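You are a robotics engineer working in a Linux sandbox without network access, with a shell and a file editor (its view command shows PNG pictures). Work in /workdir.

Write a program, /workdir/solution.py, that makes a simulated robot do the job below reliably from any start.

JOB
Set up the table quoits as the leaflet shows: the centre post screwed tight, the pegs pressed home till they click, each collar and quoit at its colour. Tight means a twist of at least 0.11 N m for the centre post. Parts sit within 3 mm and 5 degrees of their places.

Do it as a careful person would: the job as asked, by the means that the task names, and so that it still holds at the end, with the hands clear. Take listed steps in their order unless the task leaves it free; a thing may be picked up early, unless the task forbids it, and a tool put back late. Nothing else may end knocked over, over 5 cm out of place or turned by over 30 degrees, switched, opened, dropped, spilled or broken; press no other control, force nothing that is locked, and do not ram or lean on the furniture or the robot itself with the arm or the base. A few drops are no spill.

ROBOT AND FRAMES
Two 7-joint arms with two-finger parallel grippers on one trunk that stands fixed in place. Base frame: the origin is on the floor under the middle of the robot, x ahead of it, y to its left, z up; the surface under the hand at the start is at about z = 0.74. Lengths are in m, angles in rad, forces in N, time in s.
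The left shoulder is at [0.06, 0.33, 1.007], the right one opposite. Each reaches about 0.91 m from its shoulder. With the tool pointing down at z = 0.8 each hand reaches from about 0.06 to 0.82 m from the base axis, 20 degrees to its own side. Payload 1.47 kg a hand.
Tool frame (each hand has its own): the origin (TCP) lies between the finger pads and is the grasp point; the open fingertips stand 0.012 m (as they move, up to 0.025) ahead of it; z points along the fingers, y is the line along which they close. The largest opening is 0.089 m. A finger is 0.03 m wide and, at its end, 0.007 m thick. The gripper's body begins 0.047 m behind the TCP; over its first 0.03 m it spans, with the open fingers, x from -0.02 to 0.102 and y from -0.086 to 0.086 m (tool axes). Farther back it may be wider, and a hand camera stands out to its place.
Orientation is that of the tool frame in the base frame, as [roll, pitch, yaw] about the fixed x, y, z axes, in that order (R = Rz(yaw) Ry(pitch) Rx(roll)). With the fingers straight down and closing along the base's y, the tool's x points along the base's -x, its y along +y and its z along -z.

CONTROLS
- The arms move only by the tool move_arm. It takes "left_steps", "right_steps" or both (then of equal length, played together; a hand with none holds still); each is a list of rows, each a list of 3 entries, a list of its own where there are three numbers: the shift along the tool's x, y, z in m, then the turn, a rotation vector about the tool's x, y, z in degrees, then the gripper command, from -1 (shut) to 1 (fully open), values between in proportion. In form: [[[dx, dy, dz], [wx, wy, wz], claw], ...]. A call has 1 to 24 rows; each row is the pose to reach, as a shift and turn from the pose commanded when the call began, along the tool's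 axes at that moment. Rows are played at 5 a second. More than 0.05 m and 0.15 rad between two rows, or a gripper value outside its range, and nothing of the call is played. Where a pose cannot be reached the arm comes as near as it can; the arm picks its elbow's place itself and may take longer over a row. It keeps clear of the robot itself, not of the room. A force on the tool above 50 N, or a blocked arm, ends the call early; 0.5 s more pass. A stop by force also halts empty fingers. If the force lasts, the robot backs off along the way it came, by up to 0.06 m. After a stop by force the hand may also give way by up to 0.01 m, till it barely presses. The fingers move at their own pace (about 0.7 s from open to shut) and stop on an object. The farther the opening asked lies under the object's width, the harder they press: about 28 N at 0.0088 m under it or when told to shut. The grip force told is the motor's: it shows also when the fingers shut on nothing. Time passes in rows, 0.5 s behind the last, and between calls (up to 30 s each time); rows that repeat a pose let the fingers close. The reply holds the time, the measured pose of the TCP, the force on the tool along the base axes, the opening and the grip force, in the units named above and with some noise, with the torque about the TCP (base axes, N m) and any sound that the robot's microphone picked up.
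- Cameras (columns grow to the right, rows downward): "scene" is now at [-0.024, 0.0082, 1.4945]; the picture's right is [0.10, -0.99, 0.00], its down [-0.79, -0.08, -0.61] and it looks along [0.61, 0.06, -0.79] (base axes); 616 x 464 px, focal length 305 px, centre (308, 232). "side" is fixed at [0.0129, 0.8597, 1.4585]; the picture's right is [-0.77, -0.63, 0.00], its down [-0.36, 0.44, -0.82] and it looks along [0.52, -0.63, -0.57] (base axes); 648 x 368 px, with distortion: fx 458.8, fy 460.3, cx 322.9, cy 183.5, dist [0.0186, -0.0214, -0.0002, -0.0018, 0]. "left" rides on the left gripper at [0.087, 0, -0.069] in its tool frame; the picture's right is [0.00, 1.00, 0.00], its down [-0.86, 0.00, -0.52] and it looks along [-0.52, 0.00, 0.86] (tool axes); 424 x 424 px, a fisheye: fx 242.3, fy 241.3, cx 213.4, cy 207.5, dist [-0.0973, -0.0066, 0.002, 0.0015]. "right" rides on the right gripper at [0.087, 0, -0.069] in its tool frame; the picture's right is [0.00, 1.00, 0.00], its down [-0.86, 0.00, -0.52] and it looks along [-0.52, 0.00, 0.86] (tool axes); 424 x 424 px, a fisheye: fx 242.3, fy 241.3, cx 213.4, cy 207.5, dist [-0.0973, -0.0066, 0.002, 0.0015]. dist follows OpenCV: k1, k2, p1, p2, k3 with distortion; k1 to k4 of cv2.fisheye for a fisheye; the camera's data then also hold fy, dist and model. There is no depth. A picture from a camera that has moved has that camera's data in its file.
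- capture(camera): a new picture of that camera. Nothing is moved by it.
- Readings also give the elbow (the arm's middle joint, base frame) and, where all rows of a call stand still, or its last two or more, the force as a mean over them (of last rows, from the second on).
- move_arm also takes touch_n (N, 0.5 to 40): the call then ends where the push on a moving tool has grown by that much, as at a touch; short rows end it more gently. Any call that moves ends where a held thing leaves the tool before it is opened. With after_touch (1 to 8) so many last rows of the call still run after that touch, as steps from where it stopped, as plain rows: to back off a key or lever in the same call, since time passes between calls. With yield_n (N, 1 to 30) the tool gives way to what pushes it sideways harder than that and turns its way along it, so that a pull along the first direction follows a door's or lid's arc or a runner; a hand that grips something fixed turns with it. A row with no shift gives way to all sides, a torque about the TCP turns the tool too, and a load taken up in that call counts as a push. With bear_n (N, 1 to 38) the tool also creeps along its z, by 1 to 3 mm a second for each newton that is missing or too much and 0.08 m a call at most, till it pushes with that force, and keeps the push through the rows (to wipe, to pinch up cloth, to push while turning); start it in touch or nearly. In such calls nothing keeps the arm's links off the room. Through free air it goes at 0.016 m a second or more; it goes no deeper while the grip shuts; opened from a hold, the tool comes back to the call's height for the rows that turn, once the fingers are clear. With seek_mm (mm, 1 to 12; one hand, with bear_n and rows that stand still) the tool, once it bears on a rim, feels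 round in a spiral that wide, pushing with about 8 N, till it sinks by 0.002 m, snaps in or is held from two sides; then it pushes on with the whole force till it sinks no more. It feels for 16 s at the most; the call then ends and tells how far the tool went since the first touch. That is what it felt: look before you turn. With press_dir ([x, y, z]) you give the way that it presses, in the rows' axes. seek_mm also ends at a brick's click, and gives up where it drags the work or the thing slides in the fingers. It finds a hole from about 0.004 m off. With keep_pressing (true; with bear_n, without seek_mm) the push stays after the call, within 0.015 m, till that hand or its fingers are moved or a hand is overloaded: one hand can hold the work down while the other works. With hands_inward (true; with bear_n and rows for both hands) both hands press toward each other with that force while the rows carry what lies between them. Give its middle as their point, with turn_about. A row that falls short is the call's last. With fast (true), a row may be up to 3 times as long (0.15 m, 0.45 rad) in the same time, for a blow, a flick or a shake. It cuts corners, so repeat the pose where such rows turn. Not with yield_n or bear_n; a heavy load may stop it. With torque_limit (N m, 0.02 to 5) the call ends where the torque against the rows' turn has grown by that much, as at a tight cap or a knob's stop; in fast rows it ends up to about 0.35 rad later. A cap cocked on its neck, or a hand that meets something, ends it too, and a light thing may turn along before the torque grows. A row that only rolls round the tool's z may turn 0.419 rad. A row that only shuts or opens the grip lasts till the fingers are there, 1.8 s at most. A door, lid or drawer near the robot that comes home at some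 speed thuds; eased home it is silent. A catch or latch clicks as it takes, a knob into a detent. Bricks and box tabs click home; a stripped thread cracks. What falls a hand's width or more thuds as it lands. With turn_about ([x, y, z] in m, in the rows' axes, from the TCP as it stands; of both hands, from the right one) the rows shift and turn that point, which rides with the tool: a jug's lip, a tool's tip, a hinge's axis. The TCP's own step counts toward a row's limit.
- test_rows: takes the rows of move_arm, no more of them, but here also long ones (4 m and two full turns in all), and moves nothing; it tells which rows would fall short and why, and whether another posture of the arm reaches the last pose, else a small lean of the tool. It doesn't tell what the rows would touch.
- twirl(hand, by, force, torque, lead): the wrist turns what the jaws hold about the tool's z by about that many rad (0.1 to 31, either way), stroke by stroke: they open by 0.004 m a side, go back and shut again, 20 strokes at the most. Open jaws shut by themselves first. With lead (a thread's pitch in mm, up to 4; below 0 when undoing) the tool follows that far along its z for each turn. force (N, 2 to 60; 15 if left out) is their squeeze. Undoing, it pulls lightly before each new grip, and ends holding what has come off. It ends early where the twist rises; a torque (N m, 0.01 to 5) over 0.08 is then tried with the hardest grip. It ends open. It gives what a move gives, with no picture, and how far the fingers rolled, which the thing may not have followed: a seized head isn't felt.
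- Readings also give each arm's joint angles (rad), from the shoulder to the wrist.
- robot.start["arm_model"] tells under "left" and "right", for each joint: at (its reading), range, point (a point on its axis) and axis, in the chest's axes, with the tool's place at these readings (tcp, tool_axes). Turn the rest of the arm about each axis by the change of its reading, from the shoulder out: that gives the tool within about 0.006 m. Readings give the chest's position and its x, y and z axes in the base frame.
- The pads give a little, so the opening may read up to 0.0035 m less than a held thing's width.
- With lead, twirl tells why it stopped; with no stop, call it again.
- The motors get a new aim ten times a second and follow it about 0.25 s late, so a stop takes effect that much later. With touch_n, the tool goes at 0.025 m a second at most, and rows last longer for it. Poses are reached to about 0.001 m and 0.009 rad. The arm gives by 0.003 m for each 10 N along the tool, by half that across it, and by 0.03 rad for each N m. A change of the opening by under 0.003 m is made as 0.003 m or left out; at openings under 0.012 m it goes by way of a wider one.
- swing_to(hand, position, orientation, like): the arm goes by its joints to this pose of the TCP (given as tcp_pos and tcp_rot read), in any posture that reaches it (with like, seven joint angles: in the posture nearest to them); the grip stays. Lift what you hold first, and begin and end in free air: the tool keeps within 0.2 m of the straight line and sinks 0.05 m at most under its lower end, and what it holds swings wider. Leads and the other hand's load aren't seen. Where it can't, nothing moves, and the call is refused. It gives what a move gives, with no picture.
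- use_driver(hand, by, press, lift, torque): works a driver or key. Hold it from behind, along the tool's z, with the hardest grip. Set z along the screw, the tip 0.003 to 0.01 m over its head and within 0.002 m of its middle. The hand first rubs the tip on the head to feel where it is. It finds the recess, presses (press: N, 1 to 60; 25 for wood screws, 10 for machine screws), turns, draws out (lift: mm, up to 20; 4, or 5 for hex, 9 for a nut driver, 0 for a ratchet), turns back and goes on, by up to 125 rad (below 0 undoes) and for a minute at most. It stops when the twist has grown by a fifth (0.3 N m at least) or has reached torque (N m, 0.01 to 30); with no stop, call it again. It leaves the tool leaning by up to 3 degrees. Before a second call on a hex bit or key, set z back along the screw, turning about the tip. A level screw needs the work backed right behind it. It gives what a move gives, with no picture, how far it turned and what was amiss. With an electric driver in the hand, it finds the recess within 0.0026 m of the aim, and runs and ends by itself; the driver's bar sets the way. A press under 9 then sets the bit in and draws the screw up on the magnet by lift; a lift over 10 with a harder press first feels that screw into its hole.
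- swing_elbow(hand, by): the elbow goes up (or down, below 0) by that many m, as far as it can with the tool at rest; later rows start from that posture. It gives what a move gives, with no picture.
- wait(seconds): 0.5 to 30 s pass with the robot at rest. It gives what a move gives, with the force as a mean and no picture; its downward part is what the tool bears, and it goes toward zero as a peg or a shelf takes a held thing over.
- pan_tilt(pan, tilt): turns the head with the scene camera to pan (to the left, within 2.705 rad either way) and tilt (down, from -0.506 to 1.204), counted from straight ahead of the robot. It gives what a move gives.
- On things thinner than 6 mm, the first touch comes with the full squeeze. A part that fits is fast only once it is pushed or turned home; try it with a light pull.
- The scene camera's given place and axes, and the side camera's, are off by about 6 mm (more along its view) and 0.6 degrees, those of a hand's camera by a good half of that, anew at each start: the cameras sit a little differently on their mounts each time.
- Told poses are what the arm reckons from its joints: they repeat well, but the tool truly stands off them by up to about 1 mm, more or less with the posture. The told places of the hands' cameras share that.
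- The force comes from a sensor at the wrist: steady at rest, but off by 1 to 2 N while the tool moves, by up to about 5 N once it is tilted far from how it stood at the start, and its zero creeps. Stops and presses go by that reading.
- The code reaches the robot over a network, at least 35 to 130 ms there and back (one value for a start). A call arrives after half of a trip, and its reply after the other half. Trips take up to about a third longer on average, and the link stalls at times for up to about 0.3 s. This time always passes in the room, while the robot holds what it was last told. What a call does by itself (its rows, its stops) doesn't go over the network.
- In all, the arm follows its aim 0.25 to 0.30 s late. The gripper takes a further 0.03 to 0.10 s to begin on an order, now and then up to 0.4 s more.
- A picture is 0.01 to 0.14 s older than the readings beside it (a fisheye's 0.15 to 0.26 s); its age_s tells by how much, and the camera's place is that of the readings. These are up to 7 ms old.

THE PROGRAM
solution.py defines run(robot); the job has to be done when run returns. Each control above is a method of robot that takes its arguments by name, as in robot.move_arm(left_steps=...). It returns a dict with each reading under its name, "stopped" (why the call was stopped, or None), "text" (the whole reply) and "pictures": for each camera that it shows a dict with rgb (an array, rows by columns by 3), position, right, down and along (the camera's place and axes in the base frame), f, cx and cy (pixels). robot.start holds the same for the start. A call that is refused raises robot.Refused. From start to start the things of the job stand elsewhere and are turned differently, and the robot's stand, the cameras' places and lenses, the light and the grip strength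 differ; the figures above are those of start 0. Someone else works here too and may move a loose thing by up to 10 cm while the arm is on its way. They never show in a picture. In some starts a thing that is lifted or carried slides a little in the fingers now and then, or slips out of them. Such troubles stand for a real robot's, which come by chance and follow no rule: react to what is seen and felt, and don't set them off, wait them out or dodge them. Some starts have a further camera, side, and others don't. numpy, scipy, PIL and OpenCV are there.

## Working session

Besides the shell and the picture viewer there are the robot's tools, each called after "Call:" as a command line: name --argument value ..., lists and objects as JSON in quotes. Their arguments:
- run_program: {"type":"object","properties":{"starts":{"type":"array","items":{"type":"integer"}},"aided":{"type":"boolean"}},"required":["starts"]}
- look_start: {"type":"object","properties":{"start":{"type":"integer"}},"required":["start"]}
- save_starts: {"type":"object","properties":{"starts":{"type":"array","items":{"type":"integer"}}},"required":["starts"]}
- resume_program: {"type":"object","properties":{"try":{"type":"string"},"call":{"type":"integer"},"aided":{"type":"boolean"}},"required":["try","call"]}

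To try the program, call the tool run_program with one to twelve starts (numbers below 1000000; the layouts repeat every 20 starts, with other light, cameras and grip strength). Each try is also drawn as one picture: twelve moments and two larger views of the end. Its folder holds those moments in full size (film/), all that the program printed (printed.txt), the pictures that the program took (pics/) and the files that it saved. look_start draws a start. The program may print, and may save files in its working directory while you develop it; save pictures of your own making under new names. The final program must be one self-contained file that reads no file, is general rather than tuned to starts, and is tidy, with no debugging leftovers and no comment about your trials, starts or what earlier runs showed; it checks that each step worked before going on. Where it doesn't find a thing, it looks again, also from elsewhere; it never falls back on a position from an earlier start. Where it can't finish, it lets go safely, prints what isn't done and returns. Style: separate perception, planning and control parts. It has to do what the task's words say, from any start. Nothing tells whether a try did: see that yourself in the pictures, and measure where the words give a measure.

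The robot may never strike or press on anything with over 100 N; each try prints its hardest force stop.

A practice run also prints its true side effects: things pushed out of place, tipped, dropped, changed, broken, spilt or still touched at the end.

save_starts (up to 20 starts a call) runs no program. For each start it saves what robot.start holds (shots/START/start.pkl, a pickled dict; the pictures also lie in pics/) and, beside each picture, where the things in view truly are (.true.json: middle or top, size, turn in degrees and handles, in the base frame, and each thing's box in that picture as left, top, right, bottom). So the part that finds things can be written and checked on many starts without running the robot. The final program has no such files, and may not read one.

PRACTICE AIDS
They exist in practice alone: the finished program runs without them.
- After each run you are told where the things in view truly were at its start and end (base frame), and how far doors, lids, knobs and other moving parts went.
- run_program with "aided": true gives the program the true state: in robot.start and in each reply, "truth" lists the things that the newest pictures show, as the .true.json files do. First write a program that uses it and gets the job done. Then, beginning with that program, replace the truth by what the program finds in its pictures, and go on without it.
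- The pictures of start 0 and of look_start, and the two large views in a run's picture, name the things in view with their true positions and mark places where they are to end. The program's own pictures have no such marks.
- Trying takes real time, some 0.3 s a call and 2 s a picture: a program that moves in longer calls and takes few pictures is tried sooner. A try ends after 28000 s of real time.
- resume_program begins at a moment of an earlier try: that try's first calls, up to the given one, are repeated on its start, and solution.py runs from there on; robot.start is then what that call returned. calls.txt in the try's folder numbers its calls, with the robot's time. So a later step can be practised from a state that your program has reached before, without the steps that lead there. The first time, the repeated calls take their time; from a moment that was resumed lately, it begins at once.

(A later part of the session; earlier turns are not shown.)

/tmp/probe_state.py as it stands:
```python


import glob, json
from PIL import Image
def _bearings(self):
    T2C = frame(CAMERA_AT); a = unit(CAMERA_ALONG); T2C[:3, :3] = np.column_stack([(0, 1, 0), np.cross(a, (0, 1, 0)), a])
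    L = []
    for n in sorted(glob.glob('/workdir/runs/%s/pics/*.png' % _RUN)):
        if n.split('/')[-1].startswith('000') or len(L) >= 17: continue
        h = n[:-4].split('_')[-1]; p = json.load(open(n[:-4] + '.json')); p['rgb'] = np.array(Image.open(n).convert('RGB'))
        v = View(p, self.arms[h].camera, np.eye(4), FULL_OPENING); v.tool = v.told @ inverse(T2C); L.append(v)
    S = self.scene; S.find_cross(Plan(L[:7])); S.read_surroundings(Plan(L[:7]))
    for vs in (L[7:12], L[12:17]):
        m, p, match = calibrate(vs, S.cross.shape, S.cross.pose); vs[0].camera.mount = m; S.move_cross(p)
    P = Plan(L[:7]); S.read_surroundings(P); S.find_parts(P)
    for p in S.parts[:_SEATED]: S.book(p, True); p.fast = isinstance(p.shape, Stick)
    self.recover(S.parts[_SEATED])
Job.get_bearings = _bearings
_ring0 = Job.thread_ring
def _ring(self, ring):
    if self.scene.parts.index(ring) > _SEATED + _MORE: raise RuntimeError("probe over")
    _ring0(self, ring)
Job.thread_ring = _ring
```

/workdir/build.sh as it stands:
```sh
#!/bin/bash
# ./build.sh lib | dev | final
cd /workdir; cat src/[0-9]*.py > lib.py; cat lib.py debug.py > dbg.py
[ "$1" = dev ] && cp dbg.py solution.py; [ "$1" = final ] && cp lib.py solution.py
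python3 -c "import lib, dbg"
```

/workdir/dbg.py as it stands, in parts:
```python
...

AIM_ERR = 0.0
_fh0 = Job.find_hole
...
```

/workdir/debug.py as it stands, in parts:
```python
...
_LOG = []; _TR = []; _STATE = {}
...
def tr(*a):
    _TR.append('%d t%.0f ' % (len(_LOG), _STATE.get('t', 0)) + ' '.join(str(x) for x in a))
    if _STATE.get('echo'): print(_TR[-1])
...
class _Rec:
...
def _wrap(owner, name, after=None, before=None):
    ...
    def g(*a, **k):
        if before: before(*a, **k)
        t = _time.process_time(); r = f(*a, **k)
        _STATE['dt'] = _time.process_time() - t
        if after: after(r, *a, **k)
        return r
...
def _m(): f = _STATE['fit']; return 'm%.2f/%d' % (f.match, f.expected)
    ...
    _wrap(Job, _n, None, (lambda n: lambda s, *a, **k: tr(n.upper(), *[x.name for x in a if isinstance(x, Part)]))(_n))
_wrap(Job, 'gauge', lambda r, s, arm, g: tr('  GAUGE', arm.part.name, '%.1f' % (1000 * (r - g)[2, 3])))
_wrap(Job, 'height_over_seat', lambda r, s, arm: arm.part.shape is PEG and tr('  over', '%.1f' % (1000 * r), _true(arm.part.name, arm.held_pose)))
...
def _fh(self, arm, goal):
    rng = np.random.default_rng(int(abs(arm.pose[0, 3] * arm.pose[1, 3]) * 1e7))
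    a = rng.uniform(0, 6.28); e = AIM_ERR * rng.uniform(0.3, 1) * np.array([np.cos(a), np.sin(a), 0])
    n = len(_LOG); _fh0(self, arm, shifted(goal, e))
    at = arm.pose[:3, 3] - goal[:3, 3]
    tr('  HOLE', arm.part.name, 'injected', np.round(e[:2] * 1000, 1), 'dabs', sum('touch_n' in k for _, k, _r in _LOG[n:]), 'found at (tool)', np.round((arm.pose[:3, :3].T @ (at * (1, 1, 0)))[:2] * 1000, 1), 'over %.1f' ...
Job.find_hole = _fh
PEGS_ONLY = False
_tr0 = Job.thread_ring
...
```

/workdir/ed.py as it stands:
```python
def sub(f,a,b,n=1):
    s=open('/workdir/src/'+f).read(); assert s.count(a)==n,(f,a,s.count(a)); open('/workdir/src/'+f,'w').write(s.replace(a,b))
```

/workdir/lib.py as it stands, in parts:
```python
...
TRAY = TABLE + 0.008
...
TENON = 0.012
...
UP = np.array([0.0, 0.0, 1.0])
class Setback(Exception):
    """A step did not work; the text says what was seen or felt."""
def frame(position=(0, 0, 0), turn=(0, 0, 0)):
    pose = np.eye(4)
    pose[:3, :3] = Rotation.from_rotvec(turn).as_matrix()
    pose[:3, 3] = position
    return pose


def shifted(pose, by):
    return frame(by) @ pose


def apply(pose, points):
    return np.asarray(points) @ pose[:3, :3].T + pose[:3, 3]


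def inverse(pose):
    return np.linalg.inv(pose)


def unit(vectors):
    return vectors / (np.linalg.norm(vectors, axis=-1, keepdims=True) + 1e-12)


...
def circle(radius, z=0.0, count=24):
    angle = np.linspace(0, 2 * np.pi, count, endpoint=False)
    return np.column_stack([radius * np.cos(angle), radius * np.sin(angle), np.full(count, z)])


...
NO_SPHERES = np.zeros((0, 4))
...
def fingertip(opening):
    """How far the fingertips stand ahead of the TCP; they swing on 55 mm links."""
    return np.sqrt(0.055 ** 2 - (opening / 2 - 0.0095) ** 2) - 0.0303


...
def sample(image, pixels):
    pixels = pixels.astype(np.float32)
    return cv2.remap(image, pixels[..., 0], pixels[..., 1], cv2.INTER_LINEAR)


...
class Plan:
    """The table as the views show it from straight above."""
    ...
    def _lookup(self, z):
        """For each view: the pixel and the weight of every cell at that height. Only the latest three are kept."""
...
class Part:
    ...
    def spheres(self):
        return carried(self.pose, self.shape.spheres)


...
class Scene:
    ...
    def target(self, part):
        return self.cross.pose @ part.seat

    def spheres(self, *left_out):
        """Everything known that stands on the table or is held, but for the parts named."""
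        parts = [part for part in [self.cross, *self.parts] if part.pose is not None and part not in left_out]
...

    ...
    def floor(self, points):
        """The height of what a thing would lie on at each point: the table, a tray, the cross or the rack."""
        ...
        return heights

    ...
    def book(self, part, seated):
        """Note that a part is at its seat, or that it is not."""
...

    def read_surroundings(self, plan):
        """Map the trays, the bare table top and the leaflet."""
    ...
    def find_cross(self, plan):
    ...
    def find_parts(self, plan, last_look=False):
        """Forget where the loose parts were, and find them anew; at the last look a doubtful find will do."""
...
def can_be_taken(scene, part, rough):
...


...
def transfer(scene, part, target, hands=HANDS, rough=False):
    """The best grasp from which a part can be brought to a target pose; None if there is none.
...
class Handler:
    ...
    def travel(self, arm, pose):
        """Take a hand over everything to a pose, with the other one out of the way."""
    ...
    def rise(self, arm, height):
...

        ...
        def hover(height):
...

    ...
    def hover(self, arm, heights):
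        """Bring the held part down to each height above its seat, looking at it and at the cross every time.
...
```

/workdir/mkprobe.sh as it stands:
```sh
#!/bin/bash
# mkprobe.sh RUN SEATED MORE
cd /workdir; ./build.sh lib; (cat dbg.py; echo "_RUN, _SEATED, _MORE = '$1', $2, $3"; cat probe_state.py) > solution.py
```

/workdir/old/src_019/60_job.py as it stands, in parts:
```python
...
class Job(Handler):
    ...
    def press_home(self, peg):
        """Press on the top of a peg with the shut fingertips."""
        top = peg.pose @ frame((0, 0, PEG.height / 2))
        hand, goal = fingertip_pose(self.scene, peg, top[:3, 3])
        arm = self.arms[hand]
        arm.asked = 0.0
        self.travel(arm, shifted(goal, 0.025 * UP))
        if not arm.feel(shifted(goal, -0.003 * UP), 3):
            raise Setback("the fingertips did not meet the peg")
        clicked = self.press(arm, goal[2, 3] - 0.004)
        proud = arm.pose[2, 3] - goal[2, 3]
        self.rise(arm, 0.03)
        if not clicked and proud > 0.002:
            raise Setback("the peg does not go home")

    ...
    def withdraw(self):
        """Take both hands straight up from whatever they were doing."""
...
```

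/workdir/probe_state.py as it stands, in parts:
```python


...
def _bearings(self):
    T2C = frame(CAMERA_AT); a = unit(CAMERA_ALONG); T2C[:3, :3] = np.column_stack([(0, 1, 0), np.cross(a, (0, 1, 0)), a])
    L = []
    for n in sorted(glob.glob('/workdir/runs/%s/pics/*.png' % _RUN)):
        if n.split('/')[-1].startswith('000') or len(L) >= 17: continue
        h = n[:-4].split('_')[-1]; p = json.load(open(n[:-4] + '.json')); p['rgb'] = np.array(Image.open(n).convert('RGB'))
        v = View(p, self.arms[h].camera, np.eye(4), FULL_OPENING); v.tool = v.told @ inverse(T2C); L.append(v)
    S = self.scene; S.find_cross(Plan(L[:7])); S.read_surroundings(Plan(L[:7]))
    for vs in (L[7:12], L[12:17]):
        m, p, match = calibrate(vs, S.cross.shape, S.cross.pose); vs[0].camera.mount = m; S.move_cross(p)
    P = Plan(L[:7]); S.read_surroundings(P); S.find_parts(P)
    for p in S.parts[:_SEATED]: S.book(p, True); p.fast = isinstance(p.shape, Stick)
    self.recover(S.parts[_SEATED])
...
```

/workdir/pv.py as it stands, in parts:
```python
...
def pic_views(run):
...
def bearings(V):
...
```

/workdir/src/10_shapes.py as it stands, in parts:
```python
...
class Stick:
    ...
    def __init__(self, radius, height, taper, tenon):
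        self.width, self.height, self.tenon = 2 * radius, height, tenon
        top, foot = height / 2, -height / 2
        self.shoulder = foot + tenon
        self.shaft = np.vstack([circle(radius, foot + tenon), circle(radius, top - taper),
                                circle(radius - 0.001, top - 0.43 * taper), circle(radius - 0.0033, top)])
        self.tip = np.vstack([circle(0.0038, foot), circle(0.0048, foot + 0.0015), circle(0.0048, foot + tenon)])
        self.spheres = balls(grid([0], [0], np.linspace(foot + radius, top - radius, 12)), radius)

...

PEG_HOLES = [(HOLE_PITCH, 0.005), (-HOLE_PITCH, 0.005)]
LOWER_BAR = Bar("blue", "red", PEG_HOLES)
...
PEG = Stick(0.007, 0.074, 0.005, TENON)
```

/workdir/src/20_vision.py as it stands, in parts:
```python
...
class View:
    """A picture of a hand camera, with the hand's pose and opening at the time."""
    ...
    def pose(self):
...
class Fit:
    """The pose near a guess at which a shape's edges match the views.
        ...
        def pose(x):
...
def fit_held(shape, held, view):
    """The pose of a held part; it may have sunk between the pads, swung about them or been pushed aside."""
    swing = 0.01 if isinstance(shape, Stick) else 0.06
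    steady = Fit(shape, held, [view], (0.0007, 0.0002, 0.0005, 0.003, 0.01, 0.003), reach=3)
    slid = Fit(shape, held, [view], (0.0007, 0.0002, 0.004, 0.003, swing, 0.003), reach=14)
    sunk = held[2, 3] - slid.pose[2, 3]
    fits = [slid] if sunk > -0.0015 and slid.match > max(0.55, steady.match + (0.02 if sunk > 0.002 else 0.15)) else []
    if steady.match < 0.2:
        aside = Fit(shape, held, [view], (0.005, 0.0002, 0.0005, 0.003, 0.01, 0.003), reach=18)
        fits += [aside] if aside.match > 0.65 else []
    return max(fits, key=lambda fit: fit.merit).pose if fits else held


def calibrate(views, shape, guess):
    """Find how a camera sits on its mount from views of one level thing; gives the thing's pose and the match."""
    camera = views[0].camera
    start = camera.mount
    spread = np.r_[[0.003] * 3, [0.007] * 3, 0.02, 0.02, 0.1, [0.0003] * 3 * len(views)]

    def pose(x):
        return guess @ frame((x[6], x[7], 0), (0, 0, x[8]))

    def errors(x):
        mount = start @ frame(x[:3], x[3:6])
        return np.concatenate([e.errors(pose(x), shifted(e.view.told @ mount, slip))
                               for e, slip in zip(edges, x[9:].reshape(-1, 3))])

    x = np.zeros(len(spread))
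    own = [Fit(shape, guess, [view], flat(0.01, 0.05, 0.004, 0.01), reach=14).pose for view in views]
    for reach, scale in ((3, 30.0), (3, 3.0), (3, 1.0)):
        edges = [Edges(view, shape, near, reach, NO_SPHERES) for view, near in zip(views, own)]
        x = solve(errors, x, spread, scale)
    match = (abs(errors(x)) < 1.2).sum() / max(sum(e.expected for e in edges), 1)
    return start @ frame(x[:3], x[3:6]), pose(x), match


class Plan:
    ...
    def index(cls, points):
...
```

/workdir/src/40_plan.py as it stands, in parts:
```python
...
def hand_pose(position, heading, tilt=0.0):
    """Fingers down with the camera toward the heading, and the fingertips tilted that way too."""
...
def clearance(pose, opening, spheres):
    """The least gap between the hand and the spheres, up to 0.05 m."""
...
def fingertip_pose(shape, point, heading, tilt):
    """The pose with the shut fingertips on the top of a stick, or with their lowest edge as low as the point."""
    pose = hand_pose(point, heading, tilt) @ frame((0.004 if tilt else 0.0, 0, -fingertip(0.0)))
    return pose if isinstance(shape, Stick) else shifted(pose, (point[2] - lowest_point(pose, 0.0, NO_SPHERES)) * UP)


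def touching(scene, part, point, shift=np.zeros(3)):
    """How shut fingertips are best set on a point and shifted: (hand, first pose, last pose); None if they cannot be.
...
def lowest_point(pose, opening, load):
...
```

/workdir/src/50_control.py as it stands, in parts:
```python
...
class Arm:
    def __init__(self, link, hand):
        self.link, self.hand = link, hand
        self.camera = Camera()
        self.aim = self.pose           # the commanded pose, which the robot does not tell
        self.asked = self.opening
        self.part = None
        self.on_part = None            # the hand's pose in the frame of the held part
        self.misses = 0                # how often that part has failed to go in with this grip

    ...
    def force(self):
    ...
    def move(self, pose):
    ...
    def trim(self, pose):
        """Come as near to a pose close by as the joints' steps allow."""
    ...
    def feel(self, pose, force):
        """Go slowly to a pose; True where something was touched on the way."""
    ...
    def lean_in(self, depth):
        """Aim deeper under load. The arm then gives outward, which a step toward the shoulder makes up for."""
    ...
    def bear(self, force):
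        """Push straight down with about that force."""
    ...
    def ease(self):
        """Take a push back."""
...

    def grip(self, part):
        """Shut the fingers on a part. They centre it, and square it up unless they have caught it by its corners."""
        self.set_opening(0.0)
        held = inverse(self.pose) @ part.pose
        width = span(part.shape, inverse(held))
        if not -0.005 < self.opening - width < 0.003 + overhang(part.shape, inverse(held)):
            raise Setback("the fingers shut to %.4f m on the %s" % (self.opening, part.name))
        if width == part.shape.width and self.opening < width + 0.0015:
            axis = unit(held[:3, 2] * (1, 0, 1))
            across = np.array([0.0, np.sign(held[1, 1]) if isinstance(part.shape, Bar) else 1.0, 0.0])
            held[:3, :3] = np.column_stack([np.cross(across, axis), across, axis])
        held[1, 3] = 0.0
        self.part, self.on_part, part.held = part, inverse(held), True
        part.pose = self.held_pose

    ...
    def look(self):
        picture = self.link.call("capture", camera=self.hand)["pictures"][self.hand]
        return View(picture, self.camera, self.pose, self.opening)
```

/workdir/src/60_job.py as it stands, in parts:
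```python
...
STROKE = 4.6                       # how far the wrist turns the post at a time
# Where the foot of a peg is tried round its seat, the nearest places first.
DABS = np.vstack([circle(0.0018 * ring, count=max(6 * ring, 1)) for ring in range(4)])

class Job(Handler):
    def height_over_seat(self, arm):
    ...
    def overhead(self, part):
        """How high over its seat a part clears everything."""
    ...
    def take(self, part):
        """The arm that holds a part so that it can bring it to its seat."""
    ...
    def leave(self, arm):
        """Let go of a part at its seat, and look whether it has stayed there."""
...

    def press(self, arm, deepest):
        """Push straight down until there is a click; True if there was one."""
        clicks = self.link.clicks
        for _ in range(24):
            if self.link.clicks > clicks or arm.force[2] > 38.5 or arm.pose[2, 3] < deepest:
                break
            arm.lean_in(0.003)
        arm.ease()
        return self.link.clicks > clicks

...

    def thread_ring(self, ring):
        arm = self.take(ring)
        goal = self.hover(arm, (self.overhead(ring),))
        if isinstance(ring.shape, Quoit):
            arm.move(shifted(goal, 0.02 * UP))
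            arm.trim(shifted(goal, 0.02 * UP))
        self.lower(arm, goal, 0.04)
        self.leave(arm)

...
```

```bash
cd /workdir; grep -h "HOLE" runs/*/trace.txt | sed 's/.*injected//' | cut -c1-90 | head -40; grep -n "is_held_back\|fallen_edges\|\.look()" src/*.py
```

```text
 [-2.4 -2.7] dabs 9 found at (tool) [ 1.7 -0.4] over 5.7 true []
 [-2.8  0.5] dabs 2 found at (tool) [-0.4 -0.2] over 8.0 true [ 0.2 -0.4 -0.8 -0.3]
 [-0.5  1.3] dabs 1 found at (tool) [-1.3 -0.7] over 8.3 true [ 0.8 -0.3 -0.  -0.5]
 [-2.8  1.1] dabs 2 found at (tool) [-1.1 -0.7] over 6.9 true [ 1.  -0.1  0.5 -0.5]
 [-0.5 -2.9] dabs 1 found at (tool) [0.7 2.1] over 8.5 true []
 [-1.8 -0.1] dabs 3 found at (tool) [-0.3 -0.7] over 8.6 true [-0.8 -0.1  0.  -0.2]
 [-1.9 -2.3] dabs 2 found at (tool) [1.1 1.6] over 9.6 true [-1.6 -0.1 -0.1  1.4]
 [ 3.3 -0.1] dabs 4 found at (tool) [ 2.9 -1.7] over 8.3 true [-0.7 -0.4  0.6 -0.4]
 [-0.3  2.1] dabs 6 found at (tool) [-1.3  0.8] over 5.4 true []
 [-0.1 -3.2] dabs 1 found at (tool) [1.  2.5] over 9.3 true [-0.7 -0.6  0.6 -0.4]
 [3.4 1. ] dabs 15 found at (tool) [0.6 0.6] over 6.1 true [ 0.5 -0.2 -1.1  2.9]
 [-0.8 -3.4] dabs 3 found at (tool) [0.8 1.9] over 7.8 true [-1.1 -0.3  0.8 -0.5]
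 [-2.5 -0. ] dabs 2 found at (tool) [-0.7  0. ] over 6.7 true [-0.6  0.5 -0.1  0.7]
 [-0.6  2.6] dabs 6 found at (tool) [-1.6  0.6] over 6.2 true [ 0.3 -0.3  0.  -0.5]
 [-2.3  0.7] dabs 1 found at (tool) [-2.2 -0.1] over 5.1 true [-0.3 -0.3  0.6 -0.4]
src/10_shapes.py:102:    def fallen_edges(self, eye):
src/10_shapes.py:132:    def fallen_edges(self, eye):
src/10_shapes.py:176:        return turned_edges(self.upright.fallen_edges, ON_SIDE, eye)
src/50_control.py:196:    def is_held_back(self, unloaded):
src/55_skills.py:61:        return arm.look()
src/55_skills.py:139:        if not self.scene.track(part, arm.look()):
src/55_skills.py:174:        self.check_grip(arm, arm.look())
src/55_skills.py:198:            view = arm.look()
src/60_job.py:78:        view = arm.look()
src/60_job.py:128:        if not self.scene.track_cross([arm.look()]):
src/60_job.py:187:        if not arm.is_held_back(unloaded):
```

```bash
cd /workdir; python3 - <<'EOF'
from ed import sub
sub('10_shapes.py','''PEG_HOLES = [''','''class Lifted:
    """A peg that is held in the air. The pads hide most of its shaft, but its tenon shows."""

    def __init__(self, upright):
        self.edges = upright.free_edges


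PEG_HOLES = [''')
import re
s=open('src/10_shapes.py').read().replace('fallen_edges','free_edges'); open('src/10_shapes.py','w').write(s)

sub('20_vision.py','''    swing = 0.01 if isinstance(shape, Stick) else 0.06
    steady = Fit(shape, held, [view], (0.0007, 0.0002, 0.0005, 0.003, 0.01, 0.003), reach=3)
    slid = Fit(shape, held, [view], (0.0007, 0.0002, 0.004, 0.003, swing, 0.003), reach=14)
''','''    swing = 0.01 if isinstance(shape, Stick) else 0.06
    seen = Lifted(PEG) if shape is PEG else shape
    steady = Fit(seen, held, [view], (0.0007, 0.0002, 0.0005, 0.003, 0.01, 0.003), reach=3)
    slid = Fit(seen, held, [view], (0.0007, 0.0002, 0.004, 0.003, swing, 0.003), reach=14)
''')
sub('20_vision.py','''    if steady.match < 0.2:
        aside''','''    if steady.match < 0.2 and shape is not PEG:
        aside''')
sub('20_vision.py','''def calibrate(views''','''def fit_gauged(held, view):
    """The pose of a held peg whose height is known; a view from above then shows just where its foot is."""
    fit = Fit(Lifted(PEG), held, [view], (0.001, 0.0002, 0.0003, 0.003, 0.06, 0.003), reach=12)
    from_above = unit(view.pose[:3, 3] - held[:3, 3])[2] > 0.5
    return fit.pose if from_above and fit.match > 0.7 else held


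def calibrate(views''')

s=open('src/50_control.py').read()
a=s.index('    def is_held_back'); b=s.index('    def grip(self')
s=s[:a]+s[b:]; open('src/50_control.py','w').write(s)
sub('50_control.py','''        self.misses = 0                # how often''','''        self.view = None               # the latest one of its camera
        self.misses = 0                # how often''')
sub('50_control.py','''        return View(picture, self.camera, self.pose, self.opening)''','''        self.view = View(picture, self.camera, self.pose, self.opening)
        return self.view''')

sub('40_plan.py','''    pose = hand_pose(point, heading, tilt) @ frame((0.004 if tilt else 0.0, 0, -fingertip(0.0)))
    return pose if isinstance(shape, Stick) else shifted(pose, (point[2] - lowest_point(pose, 0.0, NO_SPHERES)) * UP)
''','''    pose = hand_pose(point, heading, tilt) @ frame((0.004 if tilt else 0.0, 0, -fingertip(0.0)))
    if isinstance(shape, Stick):
        return shifted(pose, shape.top_radius * np.tan(tilt) * UP)
    return shifted(pose, (point[2] - lowest_point(pose, 0.0, NO_SPHERES)) * UP)
''')
sub('10_shapes.py','''        self.shoulder = foot + tenon
''','''        self.shoulder, self.top_radius = foot + tenon, radius - 0.0033
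''')
sub('10_shapes.py','circle(radius - 0.0033, top)])','circle(self.top_radius, top)])')

s=open('src/60_job.py').read()
a=s.index('    def press(self, arm, deepest)'); b=s.index('    def thread_ring')
new='''    def press(self, arm, deepest, rocking=()):
        """Push straight down, then take the rocking steps under the full push; True as soon as there is a click."""
        def is_over():
            return self.link.clicks > clicks or arm.pose[2, 3] < deepest

        clicks = self.link.clicks
        for step in [None, *rocking]:
            if step is not None and not is_over():
                arm.step(step - 0.0007 * min(FULL_PUSH + 3 - arm.force[2], 0) * UP)
            for _ in range(24):
                if is_over() or arm.force[2] > FULL_PUSH:
                    break
                arm.lean_in(0.003)
        arm.ease()
        return self.link.clicks > clicks

    def gauge(self, arm, goal):
        """Touch the cross beside the hole to learn just where the held peg's foot is; gives the corrected goal."""
        scene, level = self.scene, shifted(goal, TENON * UP)
        seat = goal @ inverse(arm.on_part)
        seat[:3, 3] = scene.target(arm.part)[:3, 3]
        outward = 0.014 * unit((seat - scene.cross.pose)[:3, 3] * (1, 1, 0))
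        aside = max(outward, -outward, key=lambda by: clearance(shifted(level, by), 0.02, scene.spheres(arm.part)))
        arm.move(shifted(arm.aim, aside))
        if not arm.feel(shifted(goal, aside - 0.006 * UP), 4):
            arm.misses += 1
            raise Setback("the %s did not meet the cross" % arm.part.name)
        in_hand = inverse(arm.pose) @ shifted(arm.held_pose, (TENON - self.height_over_seat(arm)) * UP)
        arm.on_part = inverse(fit_gauged(arm.view.tool @ in_hand, arm.view)) @ arm.view.tool
        self.rise(arm, 0.005)
        return seat @ arm.on_part

    def find_hole(self, arm, goal):
        """Dab the held peg on the cross until it sinks in; rubbing or pushing would swing it between the pads."""
        for offset in SPIRAL:
            level = shifted(goal, offset + TENON * UP)
            arm.move(shifted(level, 0.005 * UP))
            arm.trim(shifted(level, 0.005 * UP))
            arm.feel(shifted(level, -0.003 * UP), 4)
            if self.height_over_seat(arm) < TENON - 0.0012:
                arm.bear(9)
                if self.height_over_seat(arm) < TENON - 0.004:
                    return
                arm.ease()
        arm.misses += 1
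        raise Setback("the %s did not go in" % arm.part.name)

    def insert_peg(self, peg):
        """The camera hardly tells how far a peg has sunk between the pads, so it stays high until it is gauged."""
        arm = self.take(peg)
        goal = self.gauge(arm, self.hover(arm, (self.overhead(peg), TENON + 0.036)))
        clicks = self.link.clicks
        self.find_hole(arm, goal)
        peg.fast = self.link.clicks > clicks or self.press(arm, goal[2, 3] - 0.004)
        self.leave(arm)

    def press_home(self, peg):
        """Press on the top of a peg with the shut fingertips, and rock it, for it clicks only while it is upright.

        Without a click it is home only if it stands all that at the height of its seat.
        """
        way = touching(self.scene, peg, apply(peg.pose, (0, 0, PEG.height / 2)))
        if way is None:
            raise Setback("no hand gets to the top of the %s" % peg.name)
        hand, goal, _ = way
        arm, clicks = self.arms[hand], self.link.clicks
        arm.asked = 0.0
        self.travel(arm, shifted(goal, 0.025 * UP))
        if not arm.feel(shifted(goal, -0.003 * UP), 3):
            self.scene.book(peg, False)
            raise Setback("the fingertips did not meet the %s" % peg.name)
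        if arm.pose[2, 3] > goal[2, 3] + TENON - 0.003:
            self.scene.book(peg, False)
            peg.pose = shifted(self.scene.target(peg), TENON * UP)
            return self.withdraw(arm)
        clicked = self.link.clicks > clicks or self.press(arm, goal[2, 3] - 0.004, np.diff(SPIRAL, axis=0))
        peg.fast = clicked or abs(arm.pose[2, 3] - goal[2, 3]) < 0.0025
        self.withdraw(arm)
        if not peg.fast:
            raise Setback("the %s does not go home" % peg.name)

'''
s=s[:a]+new+s[b:]
s=s.replace('''# Where the foot of a peg is tried round its seat, the nearest places first.
DABS = ''','''FULL_PUSH = 38.0
# Where the foot or the top of a peg is tried round its seat, the nearest places first.
SPIRAL = ''')
open('src/60_job.py','w').write(s)
EOF
sed -i 's/fallen_edges/free_edges/' /tmp/foot.py; ./build.sh lib; grep -n DABS debug.py src/*
```

```text
(no output)
```

```bash
cd /workdir; python3 - <<'EOF'
from ed import sub
sub('60_job.py','''        for step in [None, *rocking]:
            if step is not None and not is_over():
                arm.step(step - 0.0007 * min(FULL_PUSH + 3 - arm.force[2], 0) * UP)
            for _ in range(24):
                if is_over() or arm.force[2] > FULL_PUSH:
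                    break
                arm.lean_in(0.003)
''','''        for _ in range(24):
            if is_over() or arm.force[2] > FULL_PUSH:
                break
            arm.lean_in(0.003)
        for step in rocking:
            if is_over():
                break
            arm.step(step + 0.0005 * (arm.force[2] - FULL_PUSH) * UP)
''')
sub('60_job.py','FULL_PUSH = 38.0','FULL_PUSH = 38.5')
EOF
python3 - <<'EOF'
s=open('/workdir/debug.py').read()
s=s.replace("""_wrap(Job, 'gauge', lambda r, s, arm, g: tr('  GAUGE', arm.part.name, '%.1f' % (1000 * (r - g)[2, 3])))""",
"""_wrap(Job, 'gauge', lambda r, s, arm, g: tr('  GAUGE', arm.part.name, np.round(1000 * (arm.pose[:3, :3].T @ (r - g)[:3, 3]), 1), 'turn %.1f' % np.degrees(Rotation.from_matrix(r[:3, :3] @ g[:3, :3].T).magnitude()), _m()))""")
s=s.replace("sum('touch_n' in k for _, k, _r in _LOG[n:])","sum('touch_n' in k for _, k, _r in _LOG[n:])")
open('/workdir/debug.py','w').write(s)
EOF
sed -n '283,299p' runs/061_start175/calls.txt | head -3; ./mkprobe.sh 061_start175 4 0; sed -i 's/^PEGS_ONLY = False/PEGS_ONLY = True/' solution.py; python3 pl.py 061_175 44 60
```

```text
283 536.5 s capture
284 537.8 s move_arm
285 539.9 s move_arm
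44 c225 455 l [ 0.604 -0.087  0.855] tilt 0
45 c246 483 l [ 0.603 -0.086  0.883] tilt 0
46 c248 488 l [0.646 0.365 0.885] tilt 8
47 c251 491 l [0.645 0.364 0.838] tilt 8
48 c256 497 l [0.646 0.365 0.829] tilt 8
49 c259 504 l [0.698 0.    0.917] tilt 8
50 c262 507 l [0.698 0.002 0.855] tilt 8
51 c281 532 l [0.696 0.001 0.885] tilt 8
52 c283 536 l [0.644 0.415 0.883] tilt 1
53 c286 539 l [0.644 0.415 0.839] tilt 0
54 c291 546 l [0.644 0.415 0.828] tilt 0
55 c294 553 l [0.517 0.006 0.916] tilt 1
56 c299 559 l [0.513 0.007 0.854] tilt 0
57 c421 726 l [0.507 0.006 0.883] tilt 0
58 c446 770 l [0.615 0.105 0.882] tilt 0
59 c449 774 l [0.613 0.107 0.816] tilt 0
```

```bash
cd /workdir; ./mkprobe.sh 061_start174 6 0; sed -i 's/^PEGS_ONLY = False/PEGS_ONLY = True/; s/p.fast = isinstance(p.shape, Stick)$/p.fast = isinstance(p.shape, Stick) and p is not S.parts[5]/' solution.py; grep -n "p.fast = " solution.py
```

```text
2383:    for p in S.parts[:_SEATED]: S.book(p, True); p.fast = isinstance(p.shape, Stick) and p is not S.parts[5]
```

Call:
resume_program --try "061_start174" --call 436 --aided true

```text
start 174: the program ran to its end; ended at 953 s after 39 calls; force stops 0; side effects: none; picture: runs/068_start174/film.png
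truly, at the start (base frame, m): lower cross bar middle [0.605, 0.05, 0.757], turned -90.0 degrees; upper cross bar middle [0.8, 0.492, 0.75], turned 118.0 degrees; red collar middle [0.54, 0.313, 0.754], turned -93.0 degrees; red quoit middle [0.651, -0.356, 0.753], turned -156.0 degrees; blue collar middle [0.507, 0.584, 0.746], turned -126.0 degrees; blue quoit middle [0.474, -0.201, 0.753], turned 157.0 degrees; yellow collar middle [0.476, 0.245, 0.754], turned 158.0 degrees; yellow quoit middle [0.559, -0.284, 0.753], turned 79.0 degrees; green collar middle [0.582, 0.366, 0.754], turned -98.0 degrees; green quoit middle [0.431, -0.309, 0.75], turned -51.0 degrees; white collar middle [0.545, 0.421, 0.754], turned -93.0 degrees; white quoit middle [0.621, -0.164, 0.753], turned -120.0 degrees; centre post middle [0.622, 0.258, 0.79], turned -93.0 degrees; peg middle [0.632, 0.463, 0.788], turned -93.0 degrees; peg middle [0.63, 0.413, 0.788], turned -93.0 degrees; peg middle [0.627, 0.363, 0.788], turned -93.0 degrees
truly, at the end (base frame, m): lower cross bar middle [0.6, 0.051, 0.757], turned -92.0 degrees; upper cross bar middle [0.599, 0.05, 0.75], turned -2.0 degrees; red collar middle [0.54, 0.313, 0.754], turned -93.0 degrees; red quoit middle [0.651, -0.356, 0.753], turned -156.0 degrees; blue collar middle [0.507, 0.584, 0.746], turned -126.0 degrees; blue quoit middle [0.474, -0.201, 0.753], turned 157.0 degrees; yellow collar middle [0.476, 0.245, 0.754], turned 158.0 degrees; yellow quoit middle [0.559, -0.284, 0.753], turned 79.0 degrees; green collar middle [0.581, 0.366, 0.754], turned -98.0 degrees; green quoit middle [0.431, -0.309, 0.75], turned -51.0 degrees; white collar middle [0.545, 0.421, 0.754], turned -93.0 degrees; white quoit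 middle [0.621, -0.164, 0.753], turned -120.0 degrees; centre post middle [0.6, 0.051, 0.802], turned -133.0 degrees; peg middle [0.509, 0.053, 0.785], turned -134.0 degrees; peg middle [0.6, 0.141, 0.786], turned -78.0 degrees; peg middle [0.689, 0.048, 0.785], turned -165.0 degrees
Stopped: probe over.
Not done: put on the blue collar; put on the green collar; put on the yellow collar; put on the red collar; put on the white collar; put on the blue quoit; put on the green quoit; put on the yellow quoit; put on the red quoit; put on the white quoit.
calls 39 t 953.0 cpu 28
```

```bash
cd /workdir; sed -n '/PRESS_HOME/,$p' runs/068_start174/trace.txt | cut -c1-170 | head -50; ./mkprobe.sh 061_start175 4 0; sed -i 's/^PEGS_ONLY = False/PEGS_ONLY = True/; s/^AIM_ERR = 0.0/AIM_ERR = 0.0055/' solution.py
```

```text
17 t910 PRESS_HOME peg for red
19 t923      . l {'touch_n': 3} [0.602, 0.1406, 0.8507] F [-0.4, -1.2, 0.6] Tz 0.0 w 0.0 ['stopped in row 7 (left hand): the force on the tool changed by as much as was a
19 t923 PRESS
20 t924      . l  [0.6017, 0.1402, 0.8507] F [-0.2, 0.2, 5.1] Tz 0.01 w 0.0 
21 t925      . l  [0.6017, 0.1397, 0.8506] F [0.2, 0.8, 9.2] Tz -0.01 w 0.0 
22 t926      . l  [0.6015, 0.1394, 0.8505] F [0.2, 1.1, 13.8] Tz 0.0 w 0.0 
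23 t928      . l  [0.6018, 0.1391, 0.8504] F [-0.1, 1.0, 17.9] Tz -0.02 w 0.0 
24 t929      . l  [0.6014, 0.1391, 0.8503] F [-0.3, 0.0, 22.1] Tz 0.02 w 0.0 
25 t930      . l  [0.6012, 0.1388, 0.8503] F [-1.1, 0.9, 26.9] Tz -0.04 w 0.0 
26 t931      . l  [0.6002, 0.1388, 0.8499] F [-0.8, 0.2, 29.1] Tz 0.02 w 0.0 
27 t933      . l  [0.6, 0.1385, 0.8497] F [-1.3, 0.2, 33.4] Tz 0.02 w 0.0 
28 t934      . l  [0.5998, 0.1383, 0.8496] F [-0.9, 1.2, 38.0] Tz 0.02 w 0.0 
29 t935      . l  [0.5995, 0.1386, 0.8497] F [-1.0, 1.6, 42.6] Tz 0.04 w 0.0 
30 t936      . l  [0.5999, 0.1385, 0.8497] F [-1.9, 0.8, 39.5] Tz -0.03 w 0.0 
31 t937      . l  [0.6002, 0.1416, 0.8465] F [0.1, 0.9, 34.5] Tz -0.01 w 0.0 ['heard: snap']
32 t939      . l  [0.5999, 0.1424, 0.8467] F [1.4, 0.1, 21.3] Tz 0.02 w 0.0 
33 t940      . l  [0.6001, 0.143, 0.8468] F [0.0, 0.2, 10.2] Tz 0.01 w 0.0 
34 t941      . l  [0.599, 0.1432, 0.8469] F [0.2, -1.5, 2.8] Tz 0.0 w 0.0 
35 t942      . l  [0.6001, 0.1434, 0.8483] F [-0.7, -0.5, -0.2] Tz 0.0 w 0.0 
39 t953      . swing left [-0.569, -0.389, -0.009, 2.33, -0.009, 1.201, -0.572] 
```

Call:
resume_program --try "061_start175" --call 281 --aided true

```text
start 175: the program ran to its end; ended at 820 s after 145 calls; force stops 0; side effects: none; picture: runs/069_start175/film.png
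truly, at the start (base frame, m): lower cross bar middle [0.605, 0.0, 0.757], turned -90.0 degrees; upper cross bar middle [0.475, 0.315, 0.758], turned -90.0 degrees; red collar middle [0.59, 0.258, 0.754], turned 0.0 degrees; red quoit middle [0.618, -0.451, 0.753], turned -6.0 degrees; blue collar middle [0.578, 0.457, 0.752], turned 104.0 degrees; blue quoit middle [0.492, -0.27, 0.753], turned 147.0 degrees; yellow collar middle [0.56, 0.207, 0.754], turned -90.0 degrees; yellow quoit middle [0.613, -0.337, 0.753], turned -101.0 degrees; green collar middle [0.56, 0.315, 0.754], turned -90.0 degrees; green quoit middle [0.486, -0.369, 0.753], turned -46.0 degrees; white collar middle [0.6, 0.37, 0.754], turned -136.0 degrees; white quoit middle [0.629, -0.254, 0.753], turned -101.0 degrees; centre post middle [0.645, 0.21, 0.79], turned -90.0 degrees; peg middle [0.645, 0.415, 0.788], turned -90.0 degrees; peg middle [0.645, 0.365, 0.788], turned -90.0 degrees; peg middle [0.645, 0.315, 0.788], turned -90.0 degrees
truly, at the end (base frame, m): lower cross bar middle [0.605, 0.004, 0.757], turned -91.0 degrees; upper cross bar middle [0.604, 0.004, 0.75], turned -1.0 degrees; red collar middle [0.59, 0.258, 0.754], turned 0.0 degrees; red quoit middle [0.618, -0.451, 0.753], turned -6.0 degrees; blue collar middle [0.577, 0.457, 0.752], turned 104.0 degrees; blue quoit middle [0.492, -0.27, 0.753], turned 147.0 degrees; yellow collar middle [0.56, 0.207, 0.754], turned -90.0 degrees; yellow quoit middle [0.613, -0.337, 0.753], turned -101.0 degrees; green collar middle [0.56, 0.315, 0.754], turned -90.0 degrees; green quoit middle [0.486, -0.369, 0.753], turned -46.0 degrees; white collar middle [0.6, 0.37, 0.754], turned -136.0 degrees; white quoit middle [0.629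, -0.254, 0.753], turned -101.0 degrees; centre post middle [0.605, 0.004, 0.802], turned -101.0 degrees; peg middle [0.514, 0.006, 0.785], turned -131.0 degrees; peg middle [0.694, 0.001, 0.785], turned -169.0 degrees; peg middle [0.603, -0.086, 0.785], turned -85.0 degrees
Stopped: probe over.
Not done: put on the blue collar; put on the green collar; put on the yellow collar; put on the red collar; put on the white collar; put on the blue quoit; put on the green quoit; put on the yellow quoit; put on the red quoit; put on the white quoit.
calls 145 t 820.3 cpu 47
```

```bash
cd /workdir; grep -v "     \. \|found\|leaflet" runs/069_start175/trace.txt | cut -c1-170 | head -90
```

```text
0 t0   cross True [ 0.6048 -0.0026  0.75  ] y0.2 l0.0 m0.99/150 
0 t0   calib 5 [ 1.2 -2.7  1.5] [-0.  -3.   4.5] [ 0.6054 -0.      0.75  ] y-0.2 l0.0 0.89 
0 t0   calib 5 [-2.8  2.2  2.8] [ 1.8 -0.   2.3] [0.6054 0.0005 0.75  ] y0.1 l0.0 0.90 
0 t0   dt 11.7
1 t557 SURVEY peg for yellow
17 t588   cross True [0.6067 0.0035 0.75  ] y-1.1 l0.0 m0.84/315 | err [-0.3  0.5 -0. ] y-91.0 T0
17 t588   dt 18.1
17 t588   transfer peg for yellow ('left', array([0.645, 0.415, 0.809, 0.175, 0.001, 0.001]), 0.026, np.float64(0.0)) dt 0.1
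17 t588 FETCH peg for yellow
17 t588   transfer peg for yellow ('left', array([0.645, 0.415, 0.809, 0.175, 0.001, 0.001]), 0.026, np.float64(0.0)) dt 0.1
20 t618   track peg for yellow True [0.6448 0.4153 0.7865] y0.0 l0.2 m0.78/275 3 | err [-0.2  0.3 -1.5] y-90.0 T0
20 t618   transfer peg for yellow ('left', array([0.645, 0.415, 0.808, 0.175, 0.002, 0.003]), 0.026, np.float64(0.0)) dt 0.1
23 t622   track peg for yellow True [0.6451 0.4153 0.7868] y0.0 l0.3 m0.84/279 3 | err [ 0.1  0.3 -1.2] y-90.0 T0
27 t628   INHAND peg for yellow [ 0.3 -0.4 -1.3 -0.3] F [-0.1, 0.0, 0.0]
28 t628   held peg for yellow [0. 0. 0.] 0.91 0.91 /34 true [ 0.3 -0.4 -1.3 -0.3] at [0.65 0.42 0.83 0.18 0.   0.01]
29 t633   SLIDE peg for yellow [-0.3 -0.8  2.5 -0.2] F [-0.1, 0.1, 0.1]
31 t635   ADOPTED peg for yellow [ 0.2 -0.  -3.3] 0.71 0.97 /31 true [-0.3 -0.8  2.5 -0.2] at [ 0.52  0.01  0.92 -0.54  0.    0.  ]
31 t635   cross True [0.607  0.0019 0.75  ] y-1.5 l0.0 m0.80/332 | err [ 0.  -1.1 -0. ] y-91.0 T0
32 t636   SLIDE peg for yellow [-0.5 -0.4 -1.5 -0.2] F [-0.3, 0.1, 0.1]
34 t638   held peg for yellow [0. 0. 0.] 1.00 1.00 /33 true [-0.5 -0.4 -1.5 -0.2] at [ 0.52  0.    0.86 -0.55  0.    0.  ]
34 t638   cross True [0.6067 0.0016 0.75  ] y-1.5 l0.0 m0.82/295 | err [-0.3 -1.4 -0. ] y-91.0 T0
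39 t647   over 11.0 | -
40 t649   GAUGE peg for yellow [-0.7 -0.1  0.9] turn 0.5 m1.00/31
44 t654   over 12.0 | -
46 t657   over 11.8 | -
50 t662   over 11.8 | -
55 t669   over 11.6 | -
58 t674   over 11.7 | -
60 t676   over 11.6 | -
62 t679   over 11.7 | -
64 t682   over 11.6 | -
66 t685   over 9.5 | -
69 t688   over 5.3 | -
69 t688 PRESS
74 t694   SLIDE peg for yellow [-0.  -1.1 -4.9 -0. ] F [2.8, -2.3, 13.5]
79 t700   cross True [0.6047 0.0027 0.75  ] y-1.8 l0.0 m0.77/292 | err [-0.3 -1.3 -0. ] y-92.0 T0
79 t700   seated peg for yellow True 1 [-1.3  0.3  0.1] l2.1 m0.91/92 | err [-0.5 -0.2  0.1] y-131.0 T1
79 t700   transfer peg for red None dt 0.0
79 t700 RELAY peg for red
79 t700   transfer peg for red ('right', array([ 0.478, -0.058,  0.767, -0.785, -0.716, -0.716]), 0.021, np.float64(2.41)) dt 0.1
79 t700   transfer peg for red ('left', array([ 0.615,  0.108,  0.789,  1.411,  0.   , -0.   ]), 0.026, np.float64(0.16)) dt 0.0
79 t700 FETCH peg for red
79 t700   transfer peg for red ('left', array([ 0.615,  0.108,  0.789,  1.411,  0.   , -0.   ]), 0.026, np.float64(0.16)) dt 0.0
81 t705   track peg for red True [0.6173 0.126  0.77  ] y84.5 l90.0 m0.63/366 3 | -
81 t705   transfer peg for red ('left', array([ 0.614,  0.108,  0.789,  1.381, -0.   ,  0.   ]), 0.026, np.float64(0.16)) dt 0.0
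84 t709   track peg for red True [0.6173 0.1283 0.7699] y-101.5 l93.4 m0.62/364 3 | -
89 t715   held peg for red [ 0. -0. -0.] 0.96 0.96 /76 true [] at [ 0.61  0.11  0.81  1.37  0.06 -0.01]
89 t715 PUT_DOWN
94 t728   transfer peg for red ('right', array([ 0.478, -0.058,  0.767, -0.785, -0.716, -0.716]), 0.021, np.float64(2.41)) dt 0.1
94 t728 FETCH peg for red
94 t728   transfer peg for red ('right', array([ 0.478, -0.058,  0.767, -0.785, -0.716, -0.716]), 0.021, np.float64(2.41)) dt 0.1
97 t737   track peg for red True [ 0.4989 -0.0765  0.747 ] y142.6 l90.0 m0.83/127 1 | -
97 t737   transfer peg for red ('right', array([ 0.477, -0.054,  0.767, -0.789, -0.718, -0.713]), 0.026, np.float64(2.58)) dt 0.1
101 t748   track peg for red True [ 0.4985 -0.0766  0.747 ] y-42.7 l90.0 m0.80/255 2 | -
106 t754   held peg for red [-0. -0. -0.] 0.97 0.97 /65 true [] at [ 0.48 -0.05  0.79 -0.78 -0.71 -0.72]
111 t770   held peg for red [-0.  0.  0.] 0.92 0.94 /65 true [] at [ 0.59  0.11  0.93  2.41 -0.37 -0.42]
111 t770   cross True [0.6045 0.0046 0.75  ] y-1.4 l0.0 m0.71/355 | err [-0.5  0.6 -0. ] y-92.0 T0
116 t776   held peg for red [0. 0. 0.] 1.00 1.00 /65 true [] at [ 0.59  0.11  0.86  2.42 -0.37 -0.42]
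116 t776   cross True [0.6046 0.0043 0.75  ] y-1.4 l0.0 m0.68/325 | err [-0.4  0.3 -0. ] y-92.0 T0
121 t785   over 13.1 | -
122 t786   GAUGE peg for red [-0.6 -0.  -0.9] turn 0.0 m1.00/65
126 t792   over 11.0 | -
128 t795   over 11.7 | -
130 t798   over 11.7 | -
132 t801   over 11.8 | -
134 t804   over 8.7 | -
137 t808   over 3.7 | -
137 t808 PRESS
143 t814   cross True [0.6047 0.0044 0.75  ] y-1.4 l0.0 m0.68/324 | err [-0.3  0.4 -0. ] y-91.0 T0
143 t814   seated peg for red True 1 [-0.2 -0.   0.3] l0.7 m0.80/95 | -
```

```bash
cd /workdir; python3 - <<'EOF'
from ed import sub
sub('60_job.py','''        if arm.pose[2, 3] > goal[2, 3] + TENON - 0.003:
''','''        proud = arm.pose[2, 3] - goal[2, 3]
        if proud > TENON - 0.003:
''')
sub('60_job.py','''        peg.fast = clicked or abs(arm.pose[2, 3] - goal[2, 3]) < 0.0025
''','''        peg.fast = clicked or proud < 0.0025
''')
sub('60_job.py','''        Without a click it is home only if it stands all that at the height of its seat.
''','''        Without a click it is home only if it is as low as its seat. One that stands on the cross is taken up again.
''')
EOF
./build.sh lib
cat runs/061_start172/printed.txt; python3 pl.py 061_172 40 130 | awk '{printf "%s %s %s %s %s %s | ", $1,$2,$4,$5,$6,$7} END{print ""}'
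cat > /tmp/r174.py <<'EOF'
import sys; sys.path.insert(0,'/workdir')
from pl import *
V=pic_views('061_174'); S=bearings(V); L=[V[k] for k in sorted(V)]
print('first',ps(S.collars[0].pose),S.collars[0].trust)
for p in S.parts[:5]: S.book(p,True); p.fast=True
for a,b in ((48,55),(63,70),(71,78),(79,86),(92,99)):
    P=Plan(L[a:b]); S.find_cross(P); S.read_surroundings(P); S.find_parts(P)
    for c in (S.collars[0],S.pegs[3]): print(a,c.name,c.pose is not None and ps(c.pose),round(c.trust,2))
EOF
python3 /tmp/r174.py
```

```text
Setback while trying to put on the blue collar: no hand can take the blue collar.
Setback while trying to put on the blue collar: no hand can take the blue collar.
Setback while trying to put on the blue collar: no hand can take the blue collar.
Setback while trying to put on the white collar: the white collar left the fingers.
Setback while trying to put on the blue quoit: the blue quoit is not where it was.
The table quoits are set up.
40 c196 l [0.696 0.153 0.854] | 41 c212 l [0.695 0.153 0.882] | 42 c214 l [0.645 0.516 0.883] | 43 c217 l [0.647 0.515 0.84 | 44 c222 l [0.647 0.514 0.831] | 45 c225 l [0.517 0.155 0.917] | 46 c229 l [0.517 0.156 0.855] | 47 c243 l [0.516 0.155 0.884] | 48 c245 l [0.645 0.565 0.882] | 49 c248 l [0.647 0.564 0.84 | 50 c253 l [0.647 0.565 0.831] | 51 c255 l [0.605 0.246 0.917] | 52 c260 l [0.606 0.245 0.855] | 53 c276 l [0.603 0.246 0.883] | 57 c286 l [0.464 0.522 0.928] | 59 c290 l [0.472 0.225 0.929] | 64 c303 l [0.465 0.522 0.929] | 66 c307 l [0.471 0.224 0.929] | 71 c319 l [0.465 0.522 0.93 | 73 c323 l [0.471 0.224 0.93 | 78 c334 r [ 0.443 -0.179 | 79 c338 r [0.428 0.051 0.93 | 85 c353 l [0.578 0.66 0.882] | 86 c356 l [0.578 0.66 0.795] | 87 c361 l [0.578 0.66 0.786] | 88 c364 l [0.606 0.067 0.882] | 89 c372 l [0.604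 0.066 0.882] | 90 c374 l [0.547 0.459 0.883] | 91 c377 l [0.548 0.459 0.805] | 92 c382 l [0.547 0.459 0.795] | 93 c385 l [0.692 0.159 0.883] | 94 c390 l [0.692 0.158 0.882] | 95 c392 l [0.56 0.357 0.882] | 96 c395 l [0.561 0.357 0.804] | 97 c400 l [0.561 0.357 0.793] | 98 c402 l [0.513 0.154 0.884] | 99 c407 l [0.513 0.155 0.881] | 100 c409 l [0.56 0.412 0.88 | 101 c412 l [0.561 0.411 0.803] | 102 c417 l [0.561 0.411 0.792] | 103 c419 l [0.601 0.247 0.883] | 104 c424 l [0.602 0.247 0.882] | 105 c426 l [0.561 0.519 0.882] | 106 c429 l [0.561 0.519 0.803] | 107 c434 l [0.561 0.519 0.793] | 111 c447 l [0.464 0.521 0.929] | 113 c451 l [0.472 0.224 0.93 | 115 c457 r [0.505 0.306 0.887] | 116 c460 r [0.505 0.307 0.812] | 117 c465 r [0.504 0.307 0.802] | 118 c473 r [0.491 0.07 0.883] | 119 c477 l [0.504 0.06 0.882] | 120 c480 l [0.5 0.061 0.8 | 121 c485 l [0.5 0.061 0.79 | 122 c492 r [0.49 0.069 0.884] | 123 c496 r [0.493 0.067 0.801] | 124 c501 r [0.493 0.068 0.79 | 125 c506 r [0.607 0.14 0.878] | 126 c511 r [0.606 0.141 0.886] | 127 c514 l [ 0.461 -0.078 | 128 c517 l [ 0.46 -0.077 | 
first [0.507  0.5831 0.7465] yaw 0.0 lean 0.0 0.9800740856532753
48 blue collar [0.507  0.5833 0.7465] yaw 0.0 lean 0.0 0.98
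48 peg for red [0.6315 0.4617 0.7882] yaw 0.0 lean 0.2 1.0
63 blue collar [0.5069 0.5832 0.7472] yaw 0.0 lean 2.7 0.98
63 peg for red [0.8321 0.0607 0.7764] yaw -0.0 lean 0.1 1.0
71 blue collar [0.5069 0.5832 0.747 ] yaw 0.0 lean 2.1 0.97
71 peg for red [0.5642 0.1687 0.7507] yaw -138.5 lean 91.5 0.73
79 blue collar [0.507  0.5832 0.7471] yaw 0.0 lean 1.6 0.98
79 peg for red [0.564  0.1687 0.7513] yaw -138.5 lean 91.0 0.73
92 blue collar [0.507  0.5833 0.7465] yaw 0.0 lean 0.0 0.98
92 peg for red [ 0.6171 -0.5803  0.747 ] yaw 3.0 lean 90.0 0.73
```

```bash
cd /workdir; cat > /tmp/r172.py <<'EOF'
import sys; sys.path.insert(0,'/workdir')
from pl import *
ims=[]
for run,spans in (('061_172',((0,7),(54,61),(68,75),(68,85))),('061_174',((79,86),(92,99)))):
    V=pic_views(run); S=bearings(V); L=[V[k] for k in sorted(V)]
    for p in S.parts[:6]: S.book(p,True); p.fast=True
    for a,b in spans:
        P=Plan(L[a:b])
        if a: S.find_cross(P); S.read_surroundings(P); S.find_parts(P)
        c=S.collars[0]
        print(run,a,b,ps(c.pose),'floor',S.floor(c.pose[:3,3]+circle(0.02,count=8)),'take',can_be_taken(S,c,False),can_be_taken(S,c,True),transfer(S,c,S.target(c)) is not None)
        rgb=np.zeros(Plan.size+(3,),np.float32); w=np.zeros(Plan.size,np.float32)+1e-9
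        for v,(px,wt) in zip(P.views,P._lookup(TRAY)): rgb+=sample(v.rgb,px)*wt[...,None]; w+=wt
        im=np.clip(rgb/w[...,None]*150,0,255).astype(np.uint8)
        e=cv2.morphologyEx(S.trays.astype(np.uint8),cv2.MORPH_GRADIENT,np.ones((2,2)))>0; im[e]=(255,0,255)
        ims.append(cv2.resize(top(im[20:220,370:640]),None,fx=2,fy=2))
Image.fromarray(np.vstack([np.hstack(ims[:3]),np.hstack(ims[3:])])).save('/tmp/m.png')
EOF
python3 /tmp/r172.py
```

```text
061_172 0 7 [0.5768 0.6587 0.748 ] yaw -0.1 lean 6.0 floor [0.748 0.748 0.748 0.748 0.748 0.748 0.748 0.748] take False False False
061_172 54 61 [0.5767 0.6592 0.747 ] yaw -0.1 lean 5.0 floor [0.748 0.748 0.748 0.748 0.748 0.748 0.748 0.748] take False False False
061_172 68 75 [0.5766 0.6586 0.748 ] yaw -0.1 lean 4.9 floor [0.748 0.748 0.748 0.748 0.748 0.748 0.748 0.748] take False False False
061_172 68 85 [0.5774 0.6592 0.7465] yaw 0.0 lean 0.0 floor [0.74 0.74 0.74 0.74 0.74 0.74 0.74 0.74] take True True True
061_174 79 86 [0.507  0.5832 0.7471] yaw 0.0 lean 1.6 floor [0.748 0.748 0.748 0.748 0.748 0.748 0.748 0.748] take False False False
061_174 92 99 [0.507  0.5833 0.7465] yaw 0.0 lean 0.0 floor [0.74 0.74 0.74 0.74 0.74 0.74 0.74 0.74] take True True True
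```

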